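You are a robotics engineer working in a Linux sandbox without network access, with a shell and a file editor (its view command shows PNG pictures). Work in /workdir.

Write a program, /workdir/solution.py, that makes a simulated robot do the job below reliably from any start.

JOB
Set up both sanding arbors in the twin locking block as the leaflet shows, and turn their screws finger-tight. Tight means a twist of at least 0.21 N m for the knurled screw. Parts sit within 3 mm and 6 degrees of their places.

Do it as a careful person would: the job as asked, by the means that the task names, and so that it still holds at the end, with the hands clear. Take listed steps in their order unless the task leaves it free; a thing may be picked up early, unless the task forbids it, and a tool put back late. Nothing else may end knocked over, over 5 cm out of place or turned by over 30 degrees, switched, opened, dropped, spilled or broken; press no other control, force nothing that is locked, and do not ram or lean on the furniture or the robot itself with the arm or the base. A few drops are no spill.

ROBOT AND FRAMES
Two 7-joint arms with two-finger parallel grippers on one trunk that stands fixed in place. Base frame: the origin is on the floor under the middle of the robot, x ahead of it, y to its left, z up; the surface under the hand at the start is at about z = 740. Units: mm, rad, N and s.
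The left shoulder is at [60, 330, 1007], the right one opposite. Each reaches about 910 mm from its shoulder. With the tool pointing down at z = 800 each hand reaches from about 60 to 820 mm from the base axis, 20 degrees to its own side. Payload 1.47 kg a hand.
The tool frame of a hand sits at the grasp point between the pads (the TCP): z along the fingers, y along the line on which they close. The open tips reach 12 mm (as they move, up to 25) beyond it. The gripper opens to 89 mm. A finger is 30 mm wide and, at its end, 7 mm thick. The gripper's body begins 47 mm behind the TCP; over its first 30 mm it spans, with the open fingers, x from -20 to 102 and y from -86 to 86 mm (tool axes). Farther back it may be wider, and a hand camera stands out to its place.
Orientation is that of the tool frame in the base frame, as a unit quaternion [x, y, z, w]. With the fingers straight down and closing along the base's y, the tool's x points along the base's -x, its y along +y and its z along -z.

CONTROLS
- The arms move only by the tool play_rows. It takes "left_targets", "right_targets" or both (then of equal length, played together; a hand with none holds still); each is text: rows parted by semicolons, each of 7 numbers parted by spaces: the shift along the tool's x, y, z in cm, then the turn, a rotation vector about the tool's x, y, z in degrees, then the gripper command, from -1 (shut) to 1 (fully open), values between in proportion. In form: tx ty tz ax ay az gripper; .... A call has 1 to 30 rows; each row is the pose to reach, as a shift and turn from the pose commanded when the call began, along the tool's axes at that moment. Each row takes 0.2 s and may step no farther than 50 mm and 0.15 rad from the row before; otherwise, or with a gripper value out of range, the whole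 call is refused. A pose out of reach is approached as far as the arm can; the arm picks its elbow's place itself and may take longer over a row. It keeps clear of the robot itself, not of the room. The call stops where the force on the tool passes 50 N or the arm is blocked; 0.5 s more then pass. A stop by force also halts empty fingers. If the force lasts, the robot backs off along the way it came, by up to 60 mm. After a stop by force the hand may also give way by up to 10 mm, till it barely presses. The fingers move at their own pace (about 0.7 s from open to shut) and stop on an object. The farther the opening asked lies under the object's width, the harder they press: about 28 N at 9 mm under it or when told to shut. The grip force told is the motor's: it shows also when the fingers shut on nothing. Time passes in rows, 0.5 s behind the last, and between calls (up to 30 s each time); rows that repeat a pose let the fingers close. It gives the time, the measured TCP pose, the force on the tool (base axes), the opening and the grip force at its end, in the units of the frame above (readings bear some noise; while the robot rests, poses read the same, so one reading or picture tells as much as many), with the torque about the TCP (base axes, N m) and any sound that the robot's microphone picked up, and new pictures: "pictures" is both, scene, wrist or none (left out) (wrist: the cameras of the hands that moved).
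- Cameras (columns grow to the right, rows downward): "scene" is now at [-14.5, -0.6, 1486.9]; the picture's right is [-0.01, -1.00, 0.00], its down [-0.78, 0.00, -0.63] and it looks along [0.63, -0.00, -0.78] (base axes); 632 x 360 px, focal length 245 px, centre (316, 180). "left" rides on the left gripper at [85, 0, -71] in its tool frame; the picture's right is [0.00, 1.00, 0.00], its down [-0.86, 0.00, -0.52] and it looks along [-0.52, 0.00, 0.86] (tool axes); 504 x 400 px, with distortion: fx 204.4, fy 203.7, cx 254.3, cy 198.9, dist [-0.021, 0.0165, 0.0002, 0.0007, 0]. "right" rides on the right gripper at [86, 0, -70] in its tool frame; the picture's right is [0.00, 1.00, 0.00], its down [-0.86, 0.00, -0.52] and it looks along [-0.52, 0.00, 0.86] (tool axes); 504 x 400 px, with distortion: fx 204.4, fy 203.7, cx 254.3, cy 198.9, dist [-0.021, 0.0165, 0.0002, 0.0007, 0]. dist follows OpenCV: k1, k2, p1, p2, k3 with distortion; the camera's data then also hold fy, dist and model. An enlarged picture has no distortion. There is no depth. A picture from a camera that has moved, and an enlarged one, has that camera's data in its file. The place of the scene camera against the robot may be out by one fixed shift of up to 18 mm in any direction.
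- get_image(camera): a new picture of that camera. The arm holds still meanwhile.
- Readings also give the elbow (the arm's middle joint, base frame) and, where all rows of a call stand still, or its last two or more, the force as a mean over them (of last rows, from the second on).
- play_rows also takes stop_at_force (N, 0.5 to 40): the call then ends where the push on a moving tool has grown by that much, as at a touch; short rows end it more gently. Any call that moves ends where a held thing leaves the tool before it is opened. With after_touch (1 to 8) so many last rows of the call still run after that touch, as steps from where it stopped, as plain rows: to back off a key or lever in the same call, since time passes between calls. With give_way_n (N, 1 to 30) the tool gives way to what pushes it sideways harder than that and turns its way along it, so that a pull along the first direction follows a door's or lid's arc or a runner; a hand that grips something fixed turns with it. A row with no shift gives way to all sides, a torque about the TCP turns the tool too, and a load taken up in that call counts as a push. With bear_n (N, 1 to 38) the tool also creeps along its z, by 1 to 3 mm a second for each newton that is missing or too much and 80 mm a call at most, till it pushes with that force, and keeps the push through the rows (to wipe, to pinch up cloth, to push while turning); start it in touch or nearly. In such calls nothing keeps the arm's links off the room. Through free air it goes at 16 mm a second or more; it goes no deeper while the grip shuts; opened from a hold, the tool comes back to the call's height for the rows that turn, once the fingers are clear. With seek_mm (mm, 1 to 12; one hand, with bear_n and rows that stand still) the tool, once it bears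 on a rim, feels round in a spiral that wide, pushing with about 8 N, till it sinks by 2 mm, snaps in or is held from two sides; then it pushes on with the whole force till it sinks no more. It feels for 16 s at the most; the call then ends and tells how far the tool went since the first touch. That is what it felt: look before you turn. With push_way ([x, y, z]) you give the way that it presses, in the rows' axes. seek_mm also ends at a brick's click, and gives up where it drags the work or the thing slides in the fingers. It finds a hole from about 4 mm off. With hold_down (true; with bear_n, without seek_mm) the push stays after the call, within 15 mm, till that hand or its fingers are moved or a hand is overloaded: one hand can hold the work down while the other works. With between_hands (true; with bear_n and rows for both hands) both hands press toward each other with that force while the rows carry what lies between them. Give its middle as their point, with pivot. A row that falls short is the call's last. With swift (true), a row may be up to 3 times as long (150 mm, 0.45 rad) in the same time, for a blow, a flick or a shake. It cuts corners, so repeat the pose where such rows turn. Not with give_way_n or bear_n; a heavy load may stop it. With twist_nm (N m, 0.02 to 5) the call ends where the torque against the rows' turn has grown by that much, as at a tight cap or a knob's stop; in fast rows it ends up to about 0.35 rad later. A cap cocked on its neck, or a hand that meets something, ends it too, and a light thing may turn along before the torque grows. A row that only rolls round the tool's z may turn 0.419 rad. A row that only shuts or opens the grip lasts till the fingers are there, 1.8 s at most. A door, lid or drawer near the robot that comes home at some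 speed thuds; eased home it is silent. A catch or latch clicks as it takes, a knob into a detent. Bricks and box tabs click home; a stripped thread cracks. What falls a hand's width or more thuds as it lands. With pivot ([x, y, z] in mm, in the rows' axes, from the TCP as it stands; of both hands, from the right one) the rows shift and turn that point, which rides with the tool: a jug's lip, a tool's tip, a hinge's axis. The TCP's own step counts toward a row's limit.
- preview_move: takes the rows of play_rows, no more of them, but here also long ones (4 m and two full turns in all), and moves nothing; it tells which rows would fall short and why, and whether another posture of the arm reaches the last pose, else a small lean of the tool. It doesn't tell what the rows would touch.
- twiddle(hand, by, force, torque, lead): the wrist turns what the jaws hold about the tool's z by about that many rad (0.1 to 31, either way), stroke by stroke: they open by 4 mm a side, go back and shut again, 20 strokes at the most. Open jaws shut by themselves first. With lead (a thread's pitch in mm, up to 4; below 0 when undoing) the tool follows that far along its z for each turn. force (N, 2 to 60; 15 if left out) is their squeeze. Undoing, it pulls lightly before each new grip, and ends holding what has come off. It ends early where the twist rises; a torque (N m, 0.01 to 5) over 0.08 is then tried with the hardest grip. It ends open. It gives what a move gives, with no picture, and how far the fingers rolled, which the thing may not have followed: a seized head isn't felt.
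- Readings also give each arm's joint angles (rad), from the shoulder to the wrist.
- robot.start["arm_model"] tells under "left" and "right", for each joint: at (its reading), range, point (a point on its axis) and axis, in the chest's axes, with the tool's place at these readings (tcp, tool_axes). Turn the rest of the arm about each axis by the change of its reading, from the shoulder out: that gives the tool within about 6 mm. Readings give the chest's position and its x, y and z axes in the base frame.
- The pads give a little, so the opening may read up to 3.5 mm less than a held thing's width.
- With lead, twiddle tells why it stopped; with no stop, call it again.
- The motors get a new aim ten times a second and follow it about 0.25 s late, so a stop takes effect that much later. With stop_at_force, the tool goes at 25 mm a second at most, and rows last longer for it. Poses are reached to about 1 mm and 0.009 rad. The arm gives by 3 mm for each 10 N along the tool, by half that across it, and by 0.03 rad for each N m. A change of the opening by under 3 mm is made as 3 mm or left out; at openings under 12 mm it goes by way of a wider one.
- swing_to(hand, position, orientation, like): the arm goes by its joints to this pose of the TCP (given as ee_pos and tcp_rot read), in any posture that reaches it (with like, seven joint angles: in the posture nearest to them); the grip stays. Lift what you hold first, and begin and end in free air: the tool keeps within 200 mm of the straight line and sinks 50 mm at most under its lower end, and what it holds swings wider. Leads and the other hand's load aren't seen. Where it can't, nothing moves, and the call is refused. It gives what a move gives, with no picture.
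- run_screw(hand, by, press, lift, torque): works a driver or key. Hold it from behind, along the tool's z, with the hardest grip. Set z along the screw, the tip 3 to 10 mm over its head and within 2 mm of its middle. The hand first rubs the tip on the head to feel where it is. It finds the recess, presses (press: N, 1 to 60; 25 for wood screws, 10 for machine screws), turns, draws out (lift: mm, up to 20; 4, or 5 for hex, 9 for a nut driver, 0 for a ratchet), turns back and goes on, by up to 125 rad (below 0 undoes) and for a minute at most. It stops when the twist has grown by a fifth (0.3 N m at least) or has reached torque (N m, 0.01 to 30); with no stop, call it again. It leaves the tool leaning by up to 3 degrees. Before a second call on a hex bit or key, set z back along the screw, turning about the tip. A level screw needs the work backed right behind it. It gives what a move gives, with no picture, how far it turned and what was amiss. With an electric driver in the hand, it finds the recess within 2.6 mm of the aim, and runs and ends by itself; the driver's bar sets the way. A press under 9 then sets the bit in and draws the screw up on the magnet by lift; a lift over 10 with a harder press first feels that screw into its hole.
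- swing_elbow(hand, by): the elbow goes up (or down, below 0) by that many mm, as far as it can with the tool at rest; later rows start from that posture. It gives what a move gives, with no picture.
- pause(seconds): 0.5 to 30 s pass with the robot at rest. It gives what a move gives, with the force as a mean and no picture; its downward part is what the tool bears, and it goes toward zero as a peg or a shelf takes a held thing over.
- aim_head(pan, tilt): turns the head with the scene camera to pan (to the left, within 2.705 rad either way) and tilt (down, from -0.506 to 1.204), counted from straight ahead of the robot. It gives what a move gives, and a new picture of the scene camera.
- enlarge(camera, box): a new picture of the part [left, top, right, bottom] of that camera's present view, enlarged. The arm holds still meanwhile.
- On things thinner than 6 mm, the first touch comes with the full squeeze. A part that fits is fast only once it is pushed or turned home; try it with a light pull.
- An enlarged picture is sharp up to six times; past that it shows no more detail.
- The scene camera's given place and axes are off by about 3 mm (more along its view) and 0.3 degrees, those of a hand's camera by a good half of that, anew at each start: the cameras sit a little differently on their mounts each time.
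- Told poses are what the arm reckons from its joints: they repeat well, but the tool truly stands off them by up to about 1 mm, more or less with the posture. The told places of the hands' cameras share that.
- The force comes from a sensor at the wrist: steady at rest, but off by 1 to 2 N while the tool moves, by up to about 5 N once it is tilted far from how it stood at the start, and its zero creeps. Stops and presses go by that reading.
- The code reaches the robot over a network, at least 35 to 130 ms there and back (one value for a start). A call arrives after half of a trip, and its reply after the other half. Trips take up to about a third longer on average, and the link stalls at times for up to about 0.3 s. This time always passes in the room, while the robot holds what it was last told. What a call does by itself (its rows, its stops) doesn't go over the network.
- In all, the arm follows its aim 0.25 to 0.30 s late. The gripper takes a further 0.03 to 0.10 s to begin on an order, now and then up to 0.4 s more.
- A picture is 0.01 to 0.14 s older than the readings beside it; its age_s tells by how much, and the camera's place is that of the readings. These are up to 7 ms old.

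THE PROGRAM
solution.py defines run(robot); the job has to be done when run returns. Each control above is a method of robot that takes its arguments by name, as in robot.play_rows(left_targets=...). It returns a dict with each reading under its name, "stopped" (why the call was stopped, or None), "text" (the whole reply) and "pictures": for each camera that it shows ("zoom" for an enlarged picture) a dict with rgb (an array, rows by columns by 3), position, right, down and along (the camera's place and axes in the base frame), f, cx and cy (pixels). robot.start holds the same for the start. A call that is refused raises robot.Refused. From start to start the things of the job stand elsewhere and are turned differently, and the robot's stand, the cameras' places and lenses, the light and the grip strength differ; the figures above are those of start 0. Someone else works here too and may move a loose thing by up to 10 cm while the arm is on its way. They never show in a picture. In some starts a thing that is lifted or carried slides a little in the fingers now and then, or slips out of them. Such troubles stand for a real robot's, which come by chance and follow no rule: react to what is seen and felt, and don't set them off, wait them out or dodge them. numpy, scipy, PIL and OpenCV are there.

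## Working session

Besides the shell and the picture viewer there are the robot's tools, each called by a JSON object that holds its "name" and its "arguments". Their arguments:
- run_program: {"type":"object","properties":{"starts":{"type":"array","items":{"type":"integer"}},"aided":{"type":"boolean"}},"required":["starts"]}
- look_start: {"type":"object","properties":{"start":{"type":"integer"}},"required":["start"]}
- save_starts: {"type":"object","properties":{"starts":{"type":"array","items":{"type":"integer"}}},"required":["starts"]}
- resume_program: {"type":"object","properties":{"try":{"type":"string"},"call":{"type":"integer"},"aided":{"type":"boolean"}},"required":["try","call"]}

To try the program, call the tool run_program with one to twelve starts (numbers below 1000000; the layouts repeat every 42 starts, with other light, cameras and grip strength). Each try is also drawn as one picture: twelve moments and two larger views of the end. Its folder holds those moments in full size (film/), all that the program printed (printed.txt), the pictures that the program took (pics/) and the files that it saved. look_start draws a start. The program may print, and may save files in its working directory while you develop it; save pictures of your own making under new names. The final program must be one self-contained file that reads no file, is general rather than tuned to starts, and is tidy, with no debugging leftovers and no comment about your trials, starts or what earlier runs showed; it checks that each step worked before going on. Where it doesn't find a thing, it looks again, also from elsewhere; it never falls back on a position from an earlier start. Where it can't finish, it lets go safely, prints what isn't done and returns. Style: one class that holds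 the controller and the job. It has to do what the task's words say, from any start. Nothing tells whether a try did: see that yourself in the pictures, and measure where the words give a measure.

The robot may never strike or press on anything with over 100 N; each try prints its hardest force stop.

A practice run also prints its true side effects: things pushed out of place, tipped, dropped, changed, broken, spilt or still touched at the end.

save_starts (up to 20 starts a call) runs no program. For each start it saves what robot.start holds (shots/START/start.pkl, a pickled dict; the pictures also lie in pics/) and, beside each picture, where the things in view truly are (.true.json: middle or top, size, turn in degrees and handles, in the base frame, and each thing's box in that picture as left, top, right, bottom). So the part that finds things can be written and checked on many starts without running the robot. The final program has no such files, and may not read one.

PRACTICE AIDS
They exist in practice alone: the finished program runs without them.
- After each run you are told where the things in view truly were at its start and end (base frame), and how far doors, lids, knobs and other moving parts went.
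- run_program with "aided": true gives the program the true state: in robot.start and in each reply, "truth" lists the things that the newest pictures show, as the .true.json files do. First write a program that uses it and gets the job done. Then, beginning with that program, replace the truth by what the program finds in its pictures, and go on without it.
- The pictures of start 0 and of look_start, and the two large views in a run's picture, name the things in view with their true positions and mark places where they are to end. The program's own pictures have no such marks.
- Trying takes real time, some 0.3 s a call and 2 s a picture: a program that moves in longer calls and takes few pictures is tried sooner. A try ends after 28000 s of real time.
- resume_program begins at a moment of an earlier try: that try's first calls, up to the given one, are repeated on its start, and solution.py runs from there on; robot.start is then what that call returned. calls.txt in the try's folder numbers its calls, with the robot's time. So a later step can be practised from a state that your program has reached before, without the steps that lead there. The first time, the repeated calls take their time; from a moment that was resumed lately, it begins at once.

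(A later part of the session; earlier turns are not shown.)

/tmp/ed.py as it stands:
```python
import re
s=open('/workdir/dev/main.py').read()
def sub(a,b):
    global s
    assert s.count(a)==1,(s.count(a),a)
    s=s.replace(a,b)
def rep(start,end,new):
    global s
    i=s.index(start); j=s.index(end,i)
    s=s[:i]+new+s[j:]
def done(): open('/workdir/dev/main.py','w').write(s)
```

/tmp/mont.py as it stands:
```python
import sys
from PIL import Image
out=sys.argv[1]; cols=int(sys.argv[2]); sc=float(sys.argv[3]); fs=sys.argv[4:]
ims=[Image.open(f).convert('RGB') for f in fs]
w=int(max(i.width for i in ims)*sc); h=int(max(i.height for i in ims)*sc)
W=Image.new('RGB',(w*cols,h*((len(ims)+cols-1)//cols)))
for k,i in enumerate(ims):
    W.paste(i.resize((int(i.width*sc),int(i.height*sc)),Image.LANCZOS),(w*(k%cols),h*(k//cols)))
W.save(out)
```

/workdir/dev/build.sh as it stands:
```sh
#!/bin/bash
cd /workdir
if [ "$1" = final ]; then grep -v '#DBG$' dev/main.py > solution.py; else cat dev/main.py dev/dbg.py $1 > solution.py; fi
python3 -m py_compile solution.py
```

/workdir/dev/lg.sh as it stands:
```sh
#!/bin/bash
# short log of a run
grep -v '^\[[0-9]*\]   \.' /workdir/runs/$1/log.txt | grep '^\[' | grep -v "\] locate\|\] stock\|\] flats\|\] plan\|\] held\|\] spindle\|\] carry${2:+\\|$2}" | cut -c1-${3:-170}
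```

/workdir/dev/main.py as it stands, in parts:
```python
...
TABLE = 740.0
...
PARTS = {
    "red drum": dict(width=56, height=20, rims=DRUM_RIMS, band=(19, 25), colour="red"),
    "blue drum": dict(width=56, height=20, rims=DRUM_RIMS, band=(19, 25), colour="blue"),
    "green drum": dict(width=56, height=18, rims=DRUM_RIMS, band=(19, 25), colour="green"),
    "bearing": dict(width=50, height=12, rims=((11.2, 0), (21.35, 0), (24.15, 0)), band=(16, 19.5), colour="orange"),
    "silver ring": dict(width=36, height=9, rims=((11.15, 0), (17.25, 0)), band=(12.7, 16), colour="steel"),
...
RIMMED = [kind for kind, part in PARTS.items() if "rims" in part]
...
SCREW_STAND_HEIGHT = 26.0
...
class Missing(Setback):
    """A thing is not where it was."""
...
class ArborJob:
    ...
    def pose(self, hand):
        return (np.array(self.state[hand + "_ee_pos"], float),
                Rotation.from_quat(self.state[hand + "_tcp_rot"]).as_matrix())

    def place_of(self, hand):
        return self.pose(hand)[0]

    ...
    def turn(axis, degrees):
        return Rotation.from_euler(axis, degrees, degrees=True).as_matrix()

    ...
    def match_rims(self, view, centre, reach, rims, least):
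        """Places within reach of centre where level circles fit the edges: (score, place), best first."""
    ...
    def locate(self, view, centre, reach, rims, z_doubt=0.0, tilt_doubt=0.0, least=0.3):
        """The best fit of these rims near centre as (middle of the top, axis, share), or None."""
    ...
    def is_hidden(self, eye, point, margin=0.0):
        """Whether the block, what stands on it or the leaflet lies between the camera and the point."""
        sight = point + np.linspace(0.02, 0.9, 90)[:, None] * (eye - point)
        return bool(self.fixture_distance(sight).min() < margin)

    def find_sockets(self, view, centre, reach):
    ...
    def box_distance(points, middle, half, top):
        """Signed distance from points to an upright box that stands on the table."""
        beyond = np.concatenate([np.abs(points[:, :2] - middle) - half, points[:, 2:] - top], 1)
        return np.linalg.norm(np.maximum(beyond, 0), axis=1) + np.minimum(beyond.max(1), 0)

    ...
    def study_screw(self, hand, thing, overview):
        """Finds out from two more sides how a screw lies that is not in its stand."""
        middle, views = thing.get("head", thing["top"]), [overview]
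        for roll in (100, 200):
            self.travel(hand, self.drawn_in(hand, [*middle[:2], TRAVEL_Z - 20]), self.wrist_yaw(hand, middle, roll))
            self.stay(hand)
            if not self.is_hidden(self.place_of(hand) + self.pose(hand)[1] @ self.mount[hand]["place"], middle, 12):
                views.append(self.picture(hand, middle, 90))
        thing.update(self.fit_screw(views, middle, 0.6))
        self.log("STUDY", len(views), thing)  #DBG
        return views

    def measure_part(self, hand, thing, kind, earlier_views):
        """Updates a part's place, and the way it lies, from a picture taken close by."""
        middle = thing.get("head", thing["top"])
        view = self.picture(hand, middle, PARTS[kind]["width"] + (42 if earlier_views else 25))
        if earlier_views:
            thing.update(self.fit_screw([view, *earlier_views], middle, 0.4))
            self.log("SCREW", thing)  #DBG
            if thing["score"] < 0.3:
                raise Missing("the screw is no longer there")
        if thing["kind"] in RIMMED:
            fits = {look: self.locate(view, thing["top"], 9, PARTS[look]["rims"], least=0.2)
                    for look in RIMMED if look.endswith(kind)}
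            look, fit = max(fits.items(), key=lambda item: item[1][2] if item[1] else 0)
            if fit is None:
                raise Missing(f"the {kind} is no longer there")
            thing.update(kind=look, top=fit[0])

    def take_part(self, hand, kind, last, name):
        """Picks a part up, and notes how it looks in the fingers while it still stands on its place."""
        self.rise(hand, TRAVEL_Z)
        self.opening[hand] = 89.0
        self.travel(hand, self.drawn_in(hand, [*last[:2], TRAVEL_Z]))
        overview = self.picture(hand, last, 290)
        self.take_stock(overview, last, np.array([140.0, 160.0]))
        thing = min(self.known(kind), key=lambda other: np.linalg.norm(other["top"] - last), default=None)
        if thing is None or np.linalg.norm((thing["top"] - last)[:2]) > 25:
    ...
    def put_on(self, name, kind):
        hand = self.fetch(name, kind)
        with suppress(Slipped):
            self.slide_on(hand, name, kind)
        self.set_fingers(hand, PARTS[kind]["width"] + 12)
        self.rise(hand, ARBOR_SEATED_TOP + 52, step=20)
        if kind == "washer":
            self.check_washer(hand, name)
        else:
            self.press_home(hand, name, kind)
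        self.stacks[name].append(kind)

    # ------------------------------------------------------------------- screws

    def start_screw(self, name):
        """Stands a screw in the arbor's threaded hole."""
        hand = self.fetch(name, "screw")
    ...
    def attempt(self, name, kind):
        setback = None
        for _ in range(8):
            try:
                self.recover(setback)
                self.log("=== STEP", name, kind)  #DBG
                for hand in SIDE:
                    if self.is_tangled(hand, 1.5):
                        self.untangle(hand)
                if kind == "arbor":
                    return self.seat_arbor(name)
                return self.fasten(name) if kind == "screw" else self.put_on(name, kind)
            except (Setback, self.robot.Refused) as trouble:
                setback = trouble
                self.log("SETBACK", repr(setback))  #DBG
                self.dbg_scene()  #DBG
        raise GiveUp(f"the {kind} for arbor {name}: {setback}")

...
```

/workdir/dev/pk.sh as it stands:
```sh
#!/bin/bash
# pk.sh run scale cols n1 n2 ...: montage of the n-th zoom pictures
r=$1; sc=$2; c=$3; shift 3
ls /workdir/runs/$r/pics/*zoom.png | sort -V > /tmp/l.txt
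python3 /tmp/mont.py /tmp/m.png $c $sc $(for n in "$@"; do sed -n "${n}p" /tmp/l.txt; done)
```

{"name": "run_program", "arguments": {"starts": [12,14,15,17], "aided": true}}

```text
start 12: the program ran to its end; ended at 1082 s after 407 calls; force stops 0; side effects: none; picture: runs/021_start12/film.png
truly, at the start (base frame, mm): long arbor middle [501.0, 264.0, 835.0], turned -77.0 degrees; black distance ring middle [497.0, -42.0, 747.0], turned 106.0 degrees; guide bearing middle [476.0, 165.0, 746.0], turned 111.0 degrees; silver distance ring middle [437.0, -102.0, 744.0], turned 78.0 degrees; red sanding drum middle [416.0, -296.0, 750.0], turned 97.0 degrees; cup washer middle [512.0, 91.0, 745.0], turned 70.0 degrees; long arbor middle [589.0, 284.0, 835.0], turned -52.0 degrees; silver distance ring middle [416.0, 63.0, 744.0], turned 78.0 degrees; blue sanding drum middle [428.0, -172.0, 750.0], turned 80.0 degrees; silver distance ring middle [439.0, -28.0, 744.0], turned 89.0 degrees; green polishing drum middle [559.0, -229.0, 749.0], turned 116.0 degrees; cup washer middle [514.0, 20.0, 745.0], turned 87.0 degrees; knurled screw middle [671.0, -286.0, 764.0], turned 127.0 degrees; knurled screw middle [707.0, -334.0, 764.0], turned 127.0 degrees; arbor stand middle [545.0, 274.0, 780.0], turned -77.0 degrees
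truly, at the end (base frame, mm): long arbor middle [598.0, -83.0, 843.0], turned -92.0 degrees; black distance ring middle [497.0, -42.0, 747.0], turned 106.0 degrees; guide bearing middle [476.0, 165.0, 746.0], turned 111.0 degrees; silver distance ring middle [437.0, -102.0, 744.0], turned 78.0 degrees; red sanding drum middle [416.0, -296.0, 750.0], turned 97.0 degrees; cup washer middle [598.0, 48.0, 929.0], turned 83.0 degrees; long arbor middle [598.0, 48.0, 843.0], turned -91.0 degrees; silver distance ring middle [416.0, 63.0, 744.0], turned 78.0 degrees; blue sanding drum middle [428.0, -172.0, 750.0], turned 80.0 degrees; silver distance ring middle [439.0, -28.0, 744.0], turned 89.0 degrees; green polishing drum middle [559.0, -229.0, 749.0], turned 116.0 degrees; cup washer middle [598.0, -83.0, 929.0], turned 90.0 degrees; knurled screw middle [598.0, 48.0, 933.0], turned -21.0 degrees; knurled screw middle [598.0, -83.0, 933.0], turned -85.0 degrees; brown mailer left inner wall middle [348.0, -524.0, 741.0], turned to 0.0 degrees (shut 90.0, open 0.0); left sprung finger middle [537.0, 620.0, 849.0], turned to -0.0 degrees (shut 0.0, open 16.0)
truly, parts that move: left sprung finger turns from 0 (shut) to 16 (open) degrees: -0 at the start, -0 to -0 on the way, -0 at the end; brown mailer left inner wall turns from 90 (shut) to 0 (open) degrees: 0 at the start, 0 to 0 on the way, 0 at the end; brown mailer left wall top turns from 90 (shut) to 0 (open) degrees: 0 at the start, 0 to 0 on the way, 0 at the end

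start 14: the program ran to its end; ended at 408 s after 206 calls; force stops 0; side effects: none; picture: runs/021_start14/film.png
truly, at the start (base frame, mm): long arbor middle [506.0, 253.0, 835.0], turned -88.0 degrees; black distance ring middle [506.0, -63.0, 747.0], turned 115.0 degrees; guide bearing middle [452.0, 159.0, 746.0], turned 94.0 degrees; silver distance ring middle [471.0, -147.0, 744.0], turned 79.0 degrees; red sanding drum middle [428.0, -325.0, 750.0], turned 120.0 degrees; cup washer middle [580.0, 172.0, 745.0], turned 70.0 degrees; long arbor middle [595.0, 256.0, 835.0], turned -63.0 degrees; silver distance ring middle [439.0, 57.0, 744.0], turned 89.0 degrees; blue sanding drum middle [439.0, -233.0, 750.0], turned 67.0 degrees; silver distance ring middle [439.0, -11.0, 744.0], turned 120.0 degrees; green polishing drum middle [550.0, -212.0, 749.0], turned 99.0 degrees; cup washer middle [515.0, 18.0, 745.0], turned 101.0 degrees; knurled screw middle [683.0, -272.0, 764.0], turned 66.0 degrees; knurled screw middle [659.0, -327.0, 764.0], turned 66.0 degrees; arbor stand middle [551.0, 255.0, 780.0], turned -88.0 degrees; scrap tray middle [518.0, 473.0, 755.0], turned -90.0 degrees
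truly, at the end (base frame, mm): long arbor middle [598.0, 50.0, 843.0], turned -90.0 degrees; black distance ring middle [506.0, -63.0, 747.0], turned 115.0 degrees; guide bearing middle [452.0, 159.0, 746.0], turned 94.0 degrees; silver distance ring middle [471.0, -147.0, 744.0], turned 79.0 degrees; red sanding drum middle [428.0, -325.0, 750.0], turned 120.0 degrees; cup washer middle [600.0, -84.0, 934.0], turned -69.0 degrees; long arbor middle [598.0, -83.0, 843.0], turned -90.0 degrees; silver distance ring middle [439.0, 57.0, 744.0], turned 89.0 degrees; blue sanding drum middle [439.0, -233.0, 750.0], turned 67.0 degrees; silver distance ring middle [439.0, -11.0, 744.0], turned 120.0 degrees; green polishing drum middle [550.0, -212.0, 749.0], turned 99.0 degrees; cup washer middle [598.0, 50.0, 929.0], turned 88.0 degrees; knurled screw middle [683.0, -272.0, 764.0], turned 66.0 degrees; knurled screw middle [659.0, -327.0, 764.0], turned 66.0 degrees; brown mailer left inner wall middle [348.0, -524.0, 741.0], turned to 0.0 degrees (shut 90.0, open 0.0); left sprung finger middle [537.0, 620.0, 849.0], turned to -0.0 degrees (shut 0.0, open 16.0)
truly, parts that move: left sprung finger turns from 0 (shut) to 16 (open) degrees: -0 at the start, -0 to -0 on the way, -0 at the end; brown mailer left inner wall turns from 90 (shut) to 0 (open) degrees: 0 at the start, 0 to 0 on the way, 0 at the end; brown mailer left wall top turns from 90 (shut) to 0 (open) degrees: 0 at the start, 0 to 0 on the way, 0 at the end

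start 15: the program ran to its end; ended at 1017 s after 387 calls; force stops 0; side effects: none; picture: runs/021_start15/film.png
truly, at the start (base frame, mm): long arbor middle [540.0, 241.0, 835.0], turned -95.0 degrees; black distance ring middle [517.0, -38.0, 747.0], turned 91.0 degrees; guide bearing middle [409.0, 142.0, 746.0], turned 91.0 degrees; silver distance ring middle [504.0, -111.0, 744.0], turned 86.0 degrees; red sanding drum middle [432.0, -305.0, 750.0], turned 81.0 degrees; cup washer middle [545.0, 145.0, 745.0], turned 93.0 degrees; long arbor middle [630.0, 233.0, 835.0], turned -70.0 degrees; silver distance ring middle [482.0, 99.0, 744.0], turned 122.0 degrees; blue sanding drum middle [425.0, -185.0, 750.0], turned 72.0 degrees; silver distance ring middle [417.0, -19.0, 744.0], turned 109.0 degrees; green polishing drum middle [532.0, -301.0, 749.0], turned 58.0 degrees; cup washer middle [507.0, 32.0, 745.0], turned 104.0 degrees; knurled screw middle [631.0, -249.0, 764.0], turned 121.0 degrees; knurled screw middle [662.0, -300.0, 764.0], turned 121.0 degrees; arbor stand middle [585.0, 237.0, 780.0], turned -95.0 degrees; screw stand middle [647.0, -275.0, 753.0], turned -59.0 degrees
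truly, at the end (base frame, mm): long arbor middle [598.0, 49.0, 843.0], turned -92.0 degrees; black distance ring middle [517.0, -38.0, 747.0], turned 91.0 degrees; guide bearing middle [409.0, 142.0, 746.0], turned 91.0 degrees; silver distance ring middle [504.0, -111.0, 744.0], turned 86.0 degrees; red sanding drum middle [432.0, -305.0, 750.0], turned 81.0 degrees; cup washer middle [598.0, 49.0, 929.0], turned 4.0 degrees; long arbor middle [598.0, -83.0, 843.0], turned -92.0 degrees; silver distance ring middle [482.0, 99.0, 744.0], turned 122.0 degrees; blue sanding drum middle [425.0, -185.0, 750.0], turned 72.0 degrees; silver distance ring middle [417.0, -19.0, 744.0], turned 109.0 degrees; green polishing drum middle [532.0, -301.0, 749.0], turned 58.0 degrees; cup washer middle [598.0, -83.0, 929.0], turned 99.0 degrees; knurled screw middle [598.0, 49.0, 933.0], turned 130.0 degrees; knurled screw middle [598.0, -83.0, 933.0], turned -38.0 degrees; brown mailer left inner wall middle [348.0, -524.0, 741.0], turned to 0.0 degrees (shut 90.0, open 0.0); left sprung finger middle [537.0, 620.0, 849.0], turned to -0.0 degrees (shut 0.0, open 16.0)
truly, parts that move: left sprung finger turns from 0 (shut) to 16 (open) degrees: -0 at the start, -0 to -0 on the way, -0 at the end; brown mailer left inner wall turns from 90 (shut) to 0 (open) degrees: 0 at the start, 0 to 0 on the way, 0 at the end; brown mailer left wall top turns from 90 (shut) to 0 (open) degrees: 0 at the start, 0 to 0 on the way, 0 at the end

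start 17: the program ran to its end; ended at 1160 s after 458 calls; force stops 0; side effects: none; picture: runs/021_start17/film.png
truly, at the start (base frame, mm): long arbor middle [542.0, 257.0, 835.0], turned -89.0 degrees; black distance ring middle [503.0, -52.0, 747.0], turned 80.0 degrees; guide bearing middle [441.0, 191.0, 746.0], turned 74.0 degrees; silver distance ring middle [504.0, -190.0, 744.0], turned 86.0 degrees; red sanding drum middle [422.0, -285.0, 750.0], turned 95.0 degrees; cup washer middle [516.0, 112.0, 745.0], turned 59.0 degrees; long arbor middle [632.0, 258.0, 835.0], turned -64.0 degrees; silver distance ring middle [418.0, 38.0, 744.0], turned 91.0 degrees; blue sanding drum middle [435.0, -124.0, 750.0], turned 106.0 degrees; silver distance ring middle [514.0, -118.0, 744.0], turned 101.0 degrees; green polishing drum middle [534.0, -297.0, 749.0], turned 101.0 degrees; cup washer middle [504.0, 5.0, 745.0], turned 85.0 degrees; knurled screw middle [635.0, -265.0, 764.0], turned 126.0 degrees; knurled screw middle [671.0, -313.0, 764.0], turned 126.0 degrees; arbor stand middle [587.0, 257.0, 780.0], turned -89.0 degrees; arbor leaflet middle [787.0, -17.0, 953.0], turned -90.0 degrees
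truly, at the end (base frame, mm): long arbor middle [598.0, 49.0, 843.0], turned -92.0 degrees; black distance ring middle [503.0, -52.0, 747.0], turned 80.0 degrees; guide bearing middle [441.0, 191.0, 746.0], turned 74.0 degrees; silver distance ring middle [504.0, -190.0, 744.0], turned 86.0 degrees; red sanding drum middle [422.0, -285.0, 750.0], turned 95.0 degrees; cup washer middle [598.0, 49.0, 929.0], turned 59.0 degrees; long arbor middle [598.0, -83.0, 843.0], turned -92.0 degrees; silver distance ring middle [418.0, 38.0, 744.0], turned 91.0 degrees; blue sanding drum middle [435.0, -124.0, 750.0], turned 106.0 degrees; silver distance ring middle [514.0, -118.0, 744.0], turned 101.0 degrees; green polishing drum middle [534.0, -297.0, 749.0], turned 101.0 degrees; cup washer middle [598.0, -83.0, 929.0], turned 77.0 degrees; knurled screw middle [598.0, -83.0, 933.0], turned -66.0 degrees; knurled screw middle [598.0, 49.0, 933.0], turned -70.0 degrees; brown mailer left inner wall middle [348.0, -524.0, 741.0], turned to 0.0 degrees (shut 90.0, open 0.0); brown mailer left wall top middle [348.0, -557.0, 741.0], turned to 0.0 degrees (shut 90.0, open 0.0)
truly, parts that move: left sprung finger turns from 0 (shut) to 16 (open) degrees: -0 at the start, -0 to -0 on the way, -0 at the end; brown mailer left inner wall turns from 90 (shut) to 0 (open) degrees: 0 at the start, 0 to 0 on the way, 0 at the end; brown mailer left wall top turns from 90 (shut) to 0 (open) degrees: 0 at the start, 0 to 0 on the way, 0 at the end
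```

```bash
cd /workdir; dev/lg.sh 021_start14 'UNTANGLE\|arbor ' 200 | tail -60; for s in 12 15 17; do echo == $s; dev/lg.sh 021_start$s 'UNTANGLE\|arbor \|firm\|screws\|TWIDDLE\|screw top' 250 | sed -n '/TRUTH/,$p'; done
```

```text
[24] === STEP B arbor
[52] calib left [ 0.56 -0.74  0.38] [-0.07 -0.13  0.01] [594.99 256.27 921.02] [ 0.2 -0.3  1.1 -0.6 -0.1  0.  -0.3  0.3  0.   1.   0.4 -0.4 -0.6 -0.3  0.1  0.3 -0.4  0.2 -0.3 -0.6  0.   0. ]
[78] grasp 22 22.0 28.3
[98] === STEP A arbor
[110] grasp 22 22.0 28.4
[153] calib right [-0.18  1.79 -2.47] [ 0.21 -0.22 -0.03] [597.35 -82.9  928.9 ] [ 0.1 -0.4  0.5 -0.7  0.7  0.1 -0.1 -0.3  0.3  0.4  0.2 -0.3 -0.2 -0.1  0.2 -0.1  0.9 -1.2  0.9 -1.  -0.1 -0.2]
[153] === STEP A washer
[183] grasp 34 33.5 28.1
[191] moved in hand [ 0.11  0.01 -0.09] 0.0
[195] left 0.3
[199] washer [ 0.86 -0.11  0.  ]
[199] === STEP B washer
[239] grasp 34 31.2 27.6
[270] handover miss [-0.52  0.11 -0.73]
[272] grasp 34 33.5 28.2
[298] moved in hand [ 5.33 -0.01  0.12] 1.64
[301] left 5.42
[318] left after seek 2.62
[335] left after seek 1.32
[341] washer [ 2.48 -1.8   0.  ]
[341] SETBACK Missing('the washer is not on the spindle')
[351] === STEP B washer
[400] ERR GiveUp('no washer is to be seen')
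== 12
[286] TRUTH [[[508.0, -362.0, 758.0], 180], [[707.0, -334.0, 764.0], 0]]
[304] grasp 28 27.6 27.7
[336] handover miss [-0.53 -0.6  -0.12]
[338] grasp 8 7.5 27.8
[406] TRUTH []
[406] === STEP A screw
[438] STUDY 3 {'kind': 'upturned screw', 'top': array([ 509.03, -361.73,  777.  ]), 'score': 0.8369223781295081, 'head': array([ 509.03, -361.73,  746.  ]), 'axis': array([0., 0., 1.])}
[450] SCREW {'kind': 'upturned screw', 'top': array([ 509.03, -361.73,  777.  ]), 'score': 0.8660720382447766, 'head': array([ 509.03, -361.73,  746.  ]), 'axis': array([0., 0., 1.])}
[459] grasp 8 7.2 27.7
[486] handover miss [-0.54 -0.66  0.14]
[487] grasp 28 26.7 28.3
[512] moved in hand [-1.61  0.25  1.4 ] -1.87
[516] screw depth 0.53
[520] screw depth after seek 11.53
[728] grasp 28 27.3 27.5
[745] FIRM [0.4, 0.24, 0.32, 0.21, 0.13, 0.41, 0.28, 0.24, 0.36, 0.19]
[747] === STEP B screw
[776] STUDY 3 {'kind': 'upturned screw', 'top': array([456.01,  38.52, 777.  ]), 'score': 0.81881484735005, 'head': array([456.01,  38.52, 746.  ]), 'axis': array([0., 0., 1.])}
[788] SCREW {'kind': 'upturned screw', 'top': array([456.01,  38.52, 777.  ]), 'score': 0.8596737846300628, 'head': array([456.01,  38.52, 746.  ]), 'axis': array([0., 0., 1.])}
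[798] grasp 8 7.5 27.4
[825] handover miss [-0.15 -0.33  0.15]
[827] grasp 28 27.9 28.2
[851] moved in hand [-2.25  0.34  0.51] -2.0
[854] screw depth 0.96
[860] screw depth after seek 12.16
[1066] grasp 28 27.3 27.7
[1076] FIRM [0.5, 0.26, 0.19, 0.41]
== 15
[273] TRUTH [[[508.0, -214.0, 750.0], 67], [[662.0, -300.0, 764.0], 0]]
[292] grasp 28 27.4 28.1
[324] handover miss [-0.31 -0.1  -0.62]
[325] grasp 8 7.0 28.0
[394] TRUTH [[[508.0, -214.0, 750.0], 67], [[453.0, 39.0, 758.0], 180]]
[394] === STEP A screw
[431] STUDY 3 {'kind': 'lying screw', 'top': array([ 497.18, -225.35,  757.54]), 'score': 0.6215629453413766, 'head': array([ 501.08, -221.44,  755.2 ]), 'axis': array([-0.65, -0.65,  0.39])}
[439] SCREW {'kind': 'lying screw', 'top': array([ 497.39, -225.95,  757.54]), 'score': 0.7453218335543554, 'head': array([ 501.08, -221.84,  755.2 ]), 'axis': array([-0.62, -0.68,  0.39])}
[448] grasp 28 27.8 28.0
[462] moved in hand [0. 0. 0.] 0.0
[464] screw depth 2.49
[468] screw depth after seek 11.89
[678] grasp 28 27.4 28.1
[690] FIRM [0.46, 0.24, 0.34, 0.26, 0.21, 0.44]
[692] === STEP B screw
[720] STUDY 3 {'kind': 'upturned screw', 'top': array([453.75,  38.89, 777.  ]), 'score': 0.8110541464832463, 'head': array([453.75,  38.89, 746.  ]), 'axis': array([0., 0., 1.])}
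[732] SCREW {'kind': 'upturned screw', 'top': array([453.75,  39.29, 777.  ]), 'score': 0.8542241152393196, 'head': array([453.75,  39.29, 746.  ]), 'axis': array([0., 0., 1.])}
[741] grasp 8 7.8 28.4
[769] handover miss [ 0.18 -0.33 -0.04]
[770] grasp 28 28.1 28.2
[795] moved in hand [-0.56  0.26  0.6 ] -1.1
[799] screw depth 12.03
[999] grasp 28 28.1 27.9
[1011] FIRM [0.21, 0.44, 0.3, 0.19, 0.36, 0.23, 0.42]
== 17
[278] TRUTH [[[607.0, -225.0, 758.0], 180], [[671.0, -314.0, 764.0], 0]]
[295] grasp 28 27.7 28.2
[328] handover miss [ 0.25 -0.2   0.47]
[329] grasp 8 7.6 28.2
[395] TRUTH []
[395] === STEP A screw
[424] STUDY 3 {'kind': 'upturned screw', 'top': array([462.77, 124.15, 777.  ]), 'score': 0.7662714455203153, 'head': array([462.77, 124.15, 746.  ]), 'axis': array([0., 0., 1.])}
[436] SCREW {'kind': 'upturned screw', 'top': array([462.77, 124.15, 777.  ]), 'score': 0.8074214815620776, 'head': array([462.77, 124.15, 746.  ]), 'axis': array([0., 0., 1.])}
[445] grasp 8 7.3 27.3
[471] handover miss [0.17 0.46 0.35]
[473] grasp 28 27.1 28.2
[498] moved in hand [ 0.09 -0.82  0.2 ] -0.36
[501] screw depth 10.3
[711] grasp 28 28.1 27.9
[729] FIRM [0.26, 0.28, 0.32, 0.1, 0.34, 0.25, 0.26, 0.23, 0.21, 0.44]
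[731] === STEP B screw
[743] SETBACK Setback('the screw is no longer there')
[743] === STEP B screw
[760] SETBACK Setback('the screw is no longer there')
[760] === STEP B screw
[789] STUDY 3 {'kind': 'screw', 'top': array([542.85, 259.82, 803.  ]), 'head': array([542.85, 259.82, 797.  ]), 'axis': array([0., 0., 1.]), 'score': 0.5432476973788781}
[802] SCREW {'kind': 'screw', 'top': array([543.65, 259.02, 803.  ]), 'head': array([543.65, 259.02, 797.  ]), 'axis': array([0., 0., 1.]), 'score': 0.5228160687614102}
[802] SETBACK Missing('the screw is no longer there')
[813] === STEP B screw
[841] STUDY 3 {'kind': 'upturned screw', 'top': array([ 606.92, -225.67,  777.  ]), 'score': 0.8312161777063112, 'head': array([ 606.92, -225.67,  746.  ]), 'axis': array([0., 0., 1.])}
[852] SCREW {'kind': 'upturned screw', 'top': array([ 606.92, -225.67,  777.  ]), 'score': 0.8582643424739295, 'head': array([ 606.92, -225.67,  746.  ]), 'axis': array([0., 0., 1.])}
[861] grasp 8 7.6 27.6
[886] handover miss [ 0.34 -0.53  0.25]
[888] grasp 28 28.1 28.1
[912] moved in hand [-0.38 -0.72  1.12] -0.41
[915] screw depth 1.09
[933] screw depth after seek 10.89
[1140] grasp 28 28.1 28.1
[1153] FIRM [0.1, 0.45, 0.27, 0.26, 0.35, 0.19, 0.48]
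```

```bash
cd /workdir; sed -n '/=== STEP B washer/,/handover/p' runs/021_start14/log.txt | grep -v "  \. [lr] " | cut -c1-260
```

```text
[199] === STEP B washer
[210]   . pic 29 left
[210] locate [598.01 -82.16 929.  ] -> (array([597.42, -82.46, 929.  ]), array([-0.,  0.,  1.]), 0.993178374444445) [0.95]
[210] spindle left B [597.42 -82.46 929.  ]
[217]   . pic 30 left
[217] stock [('washer', [579.0, 173.0], 0.98)]
[217] plan washer left (-5.054354704476594, 270.6489550945044, 12.0, 48)
[233]   . pic 31 left
[233] locate [579.2 172.8 750. ] -> (array([579.27, 171.76, 750.  ]), array([-0.,  0.,  1.]), 0.5) [0.99]
[233] locate [579.2 172.8 750. ] -> (array([579.25, 171.77, 750.  ]), array([-0.,  0.,  1.]), 0.5103333647518108) [0.48, 0.31]
[239] grasp 34 31.2 27.6
[240]   . pic 32 left
[240] locate [579.58 171.1  749.8 ] -> (array([579.35, 169.08, 748.59]), array([ 0.  , -0.05,  1.  ]), 0.23680733846655735) [0.17, 0.17, 0.17]
[240] held upturned washer expected [-4.89 -0.   19.4 ] seen [-7.11 -0.25 20.16] tilt 2.98 0.24
[270] handover miss [-0.52  0.11 -0.73]
[351] === STEP B washer
[355]   . pic 39 left
[356]   . pic 40 right
[356] stock [('bearing', [452.0, 160.0], 0.99), ('silver ring', [439.0, -9.0], 0.99), ('silver ring', [439.0, 59.0], 0.99), ('black ring', [507.0, -62.0], 0.84), ('bearing', [626.0, 270.0], 0.58)]
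[356] stock [('red drum', [427.0, -326.0], 0.99), ('blue drum', [439.0, -234.0], 0.99), ('green drum', [550.0, -213.0], 0.99), ('silver ring', [439.0, -11.0], 1.0), ('silver ring', [471.0, -147.0], 1.0), ('silver ring', [439.0, 57.0], 0.99), ('black ring', [50
[363]   . pic 41 left
[369]   . pic 42 right
[369] stock [('blue drum', [440.0, -231.0], 0.99), ('bearing', [453.0, 161.0], 0.99), ('green drum', [550.0, -210.0], 0.96), ('silver ring', [441.0, -10.0], 0.99), ('silver ring', [441.0, 59.0], 0.99), ('silver ring', [473.0, -146.0], 0.99), ('black ring', [50
[369] stock [('blue drum', [439.0, -234.0], 0.99), ('green drum', [550.0, -213.0], 0.98), ('bearing', [453.0, 158.0], 0.98), ('silver ring', [440.0, -11.0], 0.99), ('silver ring', [440.0, 57.0], 0.99), ('silver ring', [472.0, -148.0], 0.99), ('silver ring', [4
[375]   . pic 43 left
[378]   . pic 44 right
[378] stock [('screw', [501.0, 258.0], 0.46)]
[378] stock [('red drum', [427.0, -326.0], 1.0), ('green drum', [550.0, -213.0], 1.0), ('silver ring', [471.0, -148.0], 0.99), ('black ring', [506.0, -64.0], 0.85), ('screw', [658.0, -328.0], 0.7), ('screw', [684.0, -273.0], 0.57)]
[386]   . pic 45 left
[393]   . pic 46 right
[393] stock [('bearing', [452.0, 160.0], 0.99), ('silver ring', [439.0, -9.0], 0.99), ('silver ring', [439.0, 59.0], 0.99), ('silver ring', [472.0, -144.0], 0.96), ('black ring', [507.0, -62.0], 0.83)]
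[393] stock [('green drum', [550.0, -214.0], 0.99), ('silver ring', [439.0, 57.0], 0.99), ('silver ring', [472.0, -148.0], 0.99), ('silver ring', [439.0, -11.0], 0.99), ('silver ring', [438.0, -238.0], 0.91), ('black ring', [506.0, -63.0], 0.82), ('screw', [66
[397]   . pic 47 left
[400]   . pic 48 right
[400] stock [('bearing', [452.0, 160.0], 0.99), ('silver ring', [440.0, 60.0], 0.99)]
[400] stock [('blue drum', [439.0, -234.0], 1.0), ('red drum', [428.0, -326.0], 1.0), ('green drum', [550.0, -212.0], 0.99), ('silver ring', [472.0, -148.0], 1.0), ('black ring', [507.0, -64.0], 0.81), ('screw', [660.0, -328.0], 0.65), ('screw', [689.0, -274.0
[400] ERR GiveUp('no washer is to be seen')
```

```bash
cd /workdir; dev/pk.sh 021_start14 0.8 3 30 31 32; sed -n '/pic 30/,/pic 32/p' runs/021_start14/log.txt | grep "  \. [lr] " | cut -c1-200
```

```text
[224]   . l [579.9, 173.9, 998.1] yaw 165 F [0.8, 0.0, 0.0] Tz 0.01 w 48.0 0.1 j [0.4, 0.1, -0.1, 1.8, 0.0, 1.1, 0.0]   
[228]   . l [579.6, 173.7, 990.0] yaw 271 F [-0.5, -0.8, 0.2] Tz -0.01 w 48.0 0.1 j [0.6, 0.3, -0.3, 1.6, -0.1, 1.3, 2.0]   
[230]   . l [579.1, 173.9, 867.8] yaw 271 F [-0.3, -0.5, 0.2] Tz 0.01 w 48.0 0.1 j [0.6, 0.4, -0.3, 1.8, -0.1, 1.0, 2.0]   
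[233]   . l [578.7, 174.0, 815.9] yaw 271 F [-0.2, -0.6, 0.2] Tz 0.01 w 48.0 0.1 j [0.6, 0.5, -0.3, 1.8, -0.1, 0.9, 2.0] {'stop_at_force': 7}  
[235]   . l [579.2, 172.4, 814.0] yaw 271 F [-0.4, -0.6, 0.0] Tz 0.01 w 48.0 0.1 j [0.6, 0.5, -0.3, 1.8, -0.1, 0.9, 2.0]   
[238]   . l [579.4, 172.6, 769.1] yaw 270 F [-0.5, -0.6, 0.3] Tz 0.0 w 48.0 0.0 j [0.6, 0.6, -0.2, 1.9, -0.1, 0.8, 2.0] {'stop_at_force': 7}  
[239]   . l [579.8, 172.4, 770.0] yaw 270 F [-0.1, -1.1, 2.4] Tz 0.01 w 31.2 27.6 j [0.6, 0.6, -0.2, 1.9, -0.1, 0.8, 2.0]   
[240]   . l [579.7, 172.5, 770.0] yaw 270 F [0.3, -1.3, 2.7] Tz 0.01 w 31.2 27.7 j [0.6, 0.6, -0.2, 1.9, -0.1, 0.8, 2.0]   
```

View /tmp/m.png

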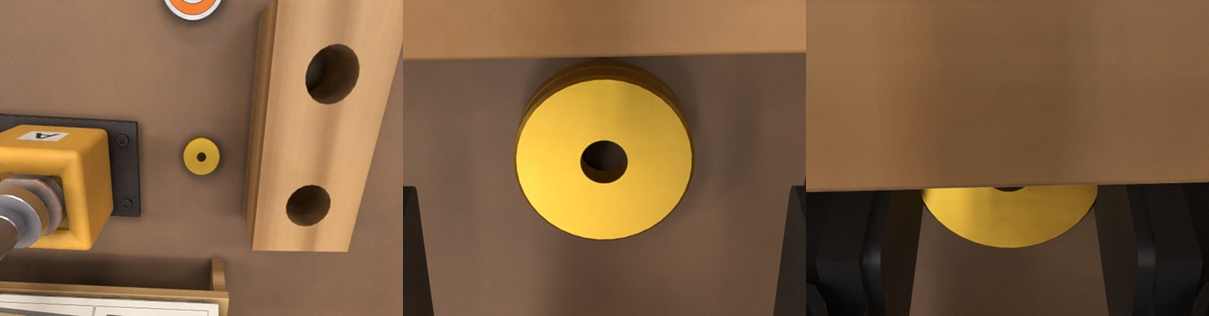

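```bash
cd /workdir; grep -h -B3 "KIND" runs/019_*/log.txt | grep -c KIND; grep -h "locate.* 750\. *\] ->" runs/019_*/log.txt | cut -c1-200 | awk '{print $1, $(NF-3),$(NF-2),$(NF-1),$NF}'; grep -n "def fixture_distance" -A32 dev/main.py
```

```text
3
[66] 1.]), 0.7388665253917376) [0.93, 0.13]
[66] 1.]), 0.41612007197303075) [0.46, 0.26]
[173] 1.]), 0.40145466560109827) [0.75, 0.25]
[173] -0., 1.]), 0.8840884814659754) [0.88]
[63] 1.]), 0.6324518111844858) [0.96, 0.17]
[63] 1.]), 0.4863532038095097) [0.46, 0.32]
[165] 1.]), 0.3769541789855187) [0.76, 0.29]
[165] 0., 1.]), 0.5118018750023717) [0.8]
[64] -0., 1.]), 0.5625) [0.95]
[64] 1.]), 0.45768928962449235) [0.47, 0.29]
[71] 0.935805877049764) [0.95, 0.93, 0.85]
[165] 1.]), 0.39041232503950596) [0.78, 0.29]
[165] 0., 1.]), 0.4452914719780286) [0.85]
719:    def fixture_distance(self, points):
720-        """Distance to the block, the arbors in it, and the leaflet with its shelf behind it."""
721-        local = self.in_block_frame(points)
722-        slope = (local[:, 2] - (TABLE + 80) - (local[:, 0] - 92) * 1.373) / 1.7
723-        distances = [self.box_distance(local, [0, 0], [45, 132], TABLE + 10),
724-                     self.box_distance(local, [190, 0], [102, 218], TABLE + 80),
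725-                     np.maximum(self.box_distance(local, [189, 0], [97, 210], TABLE + 345), slope)]
726-        for name, across in (("A", SOCKET_PITCH / 2), ("B", -SOCKET_PITCH / 2)):
727-            distances.append(self.box_distance(local, [0, across], [40, 40], TABLE + 98))
728-            if (name, "arbor") not in self.to_do:
729-                distances.append(self.post_distance(local, [0, across], 28, ARBOR_SEATED_TOP + 24))
730-        return np.min(distances, 0)
731-
732-    def clearance(self, points, ignoring):
733-        distances = [self.fixture_distance(points)]
734-        for thing in self.things:
735-            if thing is not ignoring:
736-                radius = 20 if thing["kind"] == "arbor" else PARTS[thing["kind"]]["width"] / 2
737-                distances.append(self.post_distance(points, thing["top"], radius, thing["top"][2]))
738-        for kind, half, top in (("arbor", [85, 40], TABLE + 80), ("screw", [55, 20], TABLE + 26)):
739-            if kind in self.stands and (ignoring is None or ignoring["kind"] != kind):
740-                first, second = self.stands[kind]
741-                frame = self.turn("z", np.degrees(np.arctan2(*(second - first)[1::-1])))
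742-                distances.append(self.box_distance((points - (first + second) / 2 * [1, 1, 0]) @ frame, [0, 0], half, top))
743-        return float(np.min(distances))
744-
745-    @cache
746-    def hand_points(self, opening):
747-        """Points on the undersides of the fingers, linkage, body and camera, in the tool frame."""
748-        inner, knuckle = opening / 2, 60 + 0.3 * opening
749-        slabs = ((-15, 15, inner, inner + 7, self.tip_length(opening)), (-15, 15, inner, inner + 15, 6),
750-                 (-12, 12, inner, inner + 22, -8), (-12, 12, inner, inner + 36, -28), (-7, 7, 40, knuckle, -42),
751-                 (-24, 24, 0, 54, -46), (-38, 38, 0, 54, -85), (-60, -35, 0, 24, -85), (68, 112, 0, 17, -50),
```

```bash
cd /workdir; cat > /tmp/e6.py <<'E'
exec(open('/tmp/ed.py').read())
sub('''        """Distance to the block, the arbors in it, and the leaflet with its shelf behind it."""''',
    '''        """Distance to the block, the arbors in it, their stand, and the leaflet with its shelf."""''')
sub('''                     np.maximum(self.box_distance(local, [189, 0], [97, 210], TABLE + 345), slope)]
''','''                     np.maximum(self.box_distance(local, [189, 0], [97, 210], TABLE + 345), slope),
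                     self.stand_distance(points, "arbor", [85, 40], 80)]
''')
rep('''        for kind, half, top in (("arbor", [85, 40], TABLE + 80), ("screw"''','''    @cache''','''        if ignoring is None or ignoring["kind"] != "screw":
            distances.append(self.stand_distance(points, "screw", [55, 20], SCREW_STAND_HEIGHT))
        return float(np.min(distances))

''')
sub('''    def fixture_distance(self, points):''','''    def stand_distance(self, points, kind, half, height):
        """Distance to the stand in which the two things of this kind were seen."""
        if kind not in self.stands:
            return np.full(len(points), np.inf)
        first, second = self.stands[kind]
        frame = self.turn("z", np.degrees(np.arctan2(*(second - first)[1::-1])))
        return self.box_distance((points - (first + second) / 2 * [1, 1, 0]) @ frame, [0, 0], half, TABLE + height)

    def fixture_distance(self, points):''')
sub('''        """Whether the block, what stands on it or the leaflet lies between the camera and the point."""
        sight = point + np.linspace(0.02, 0.9, 90)[:, None] * (eye - point)
        return bool(self.fixture_distance(sight).min() < margin)
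''','''        """Whether a fixture lies between the camera and the point."""
        sight = point + np.linspace(0.02, 0.9, 90)[:, None] * (eye - point)
        return bool(self.fixture_distance(sight).min() < margin)

    def sees(self, hand, point):
        place, rot = self.pose(hand)
        return not self.is_hidden(place + rot @ self.mount[hand]["place"], point, 12)
''')
sub('''            if not self.is_hidden(self.place_of(hand) + self.pose(hand)[1] @ self.mount[hand]["place"], middle, 12):''','''            if self.sees(hand, middle):''')
rep('''        if thing["kind"] in RIMMED:
            fits = {look''','''    def take_part(''','''        if kind == "washer":
            cupped = self.match_rims(view, middle, 9, PARTS["upturned washer"]["rims"], 0.63)
            thing["kind"] = "upturned washer" if cupped else "washer"
        if thing["kind"] in RIMMED:
            fit = self.locate(view, thing["top"], 9, PARTS[thing["kind"]]["rims"], least=0.2)
            if fit is None:
                raise Missing(f"the {kind} is no longer there")
            thing["top"] = fit[0]

''')
sub('''        if thing["kind"] in RIMMED:
            held = self.held[hand]''','''        if thing["kind"] in RIMMED and self.sees(hand, thing["top"]):
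            held = self.held[hand]''')
sub('''        for _ in range(8):
            try:''','''        for _ in range(12):
            try:''')
done()
E
python3 /tmp/e6.py
dev/build.sh
```

```text
(no output)
```

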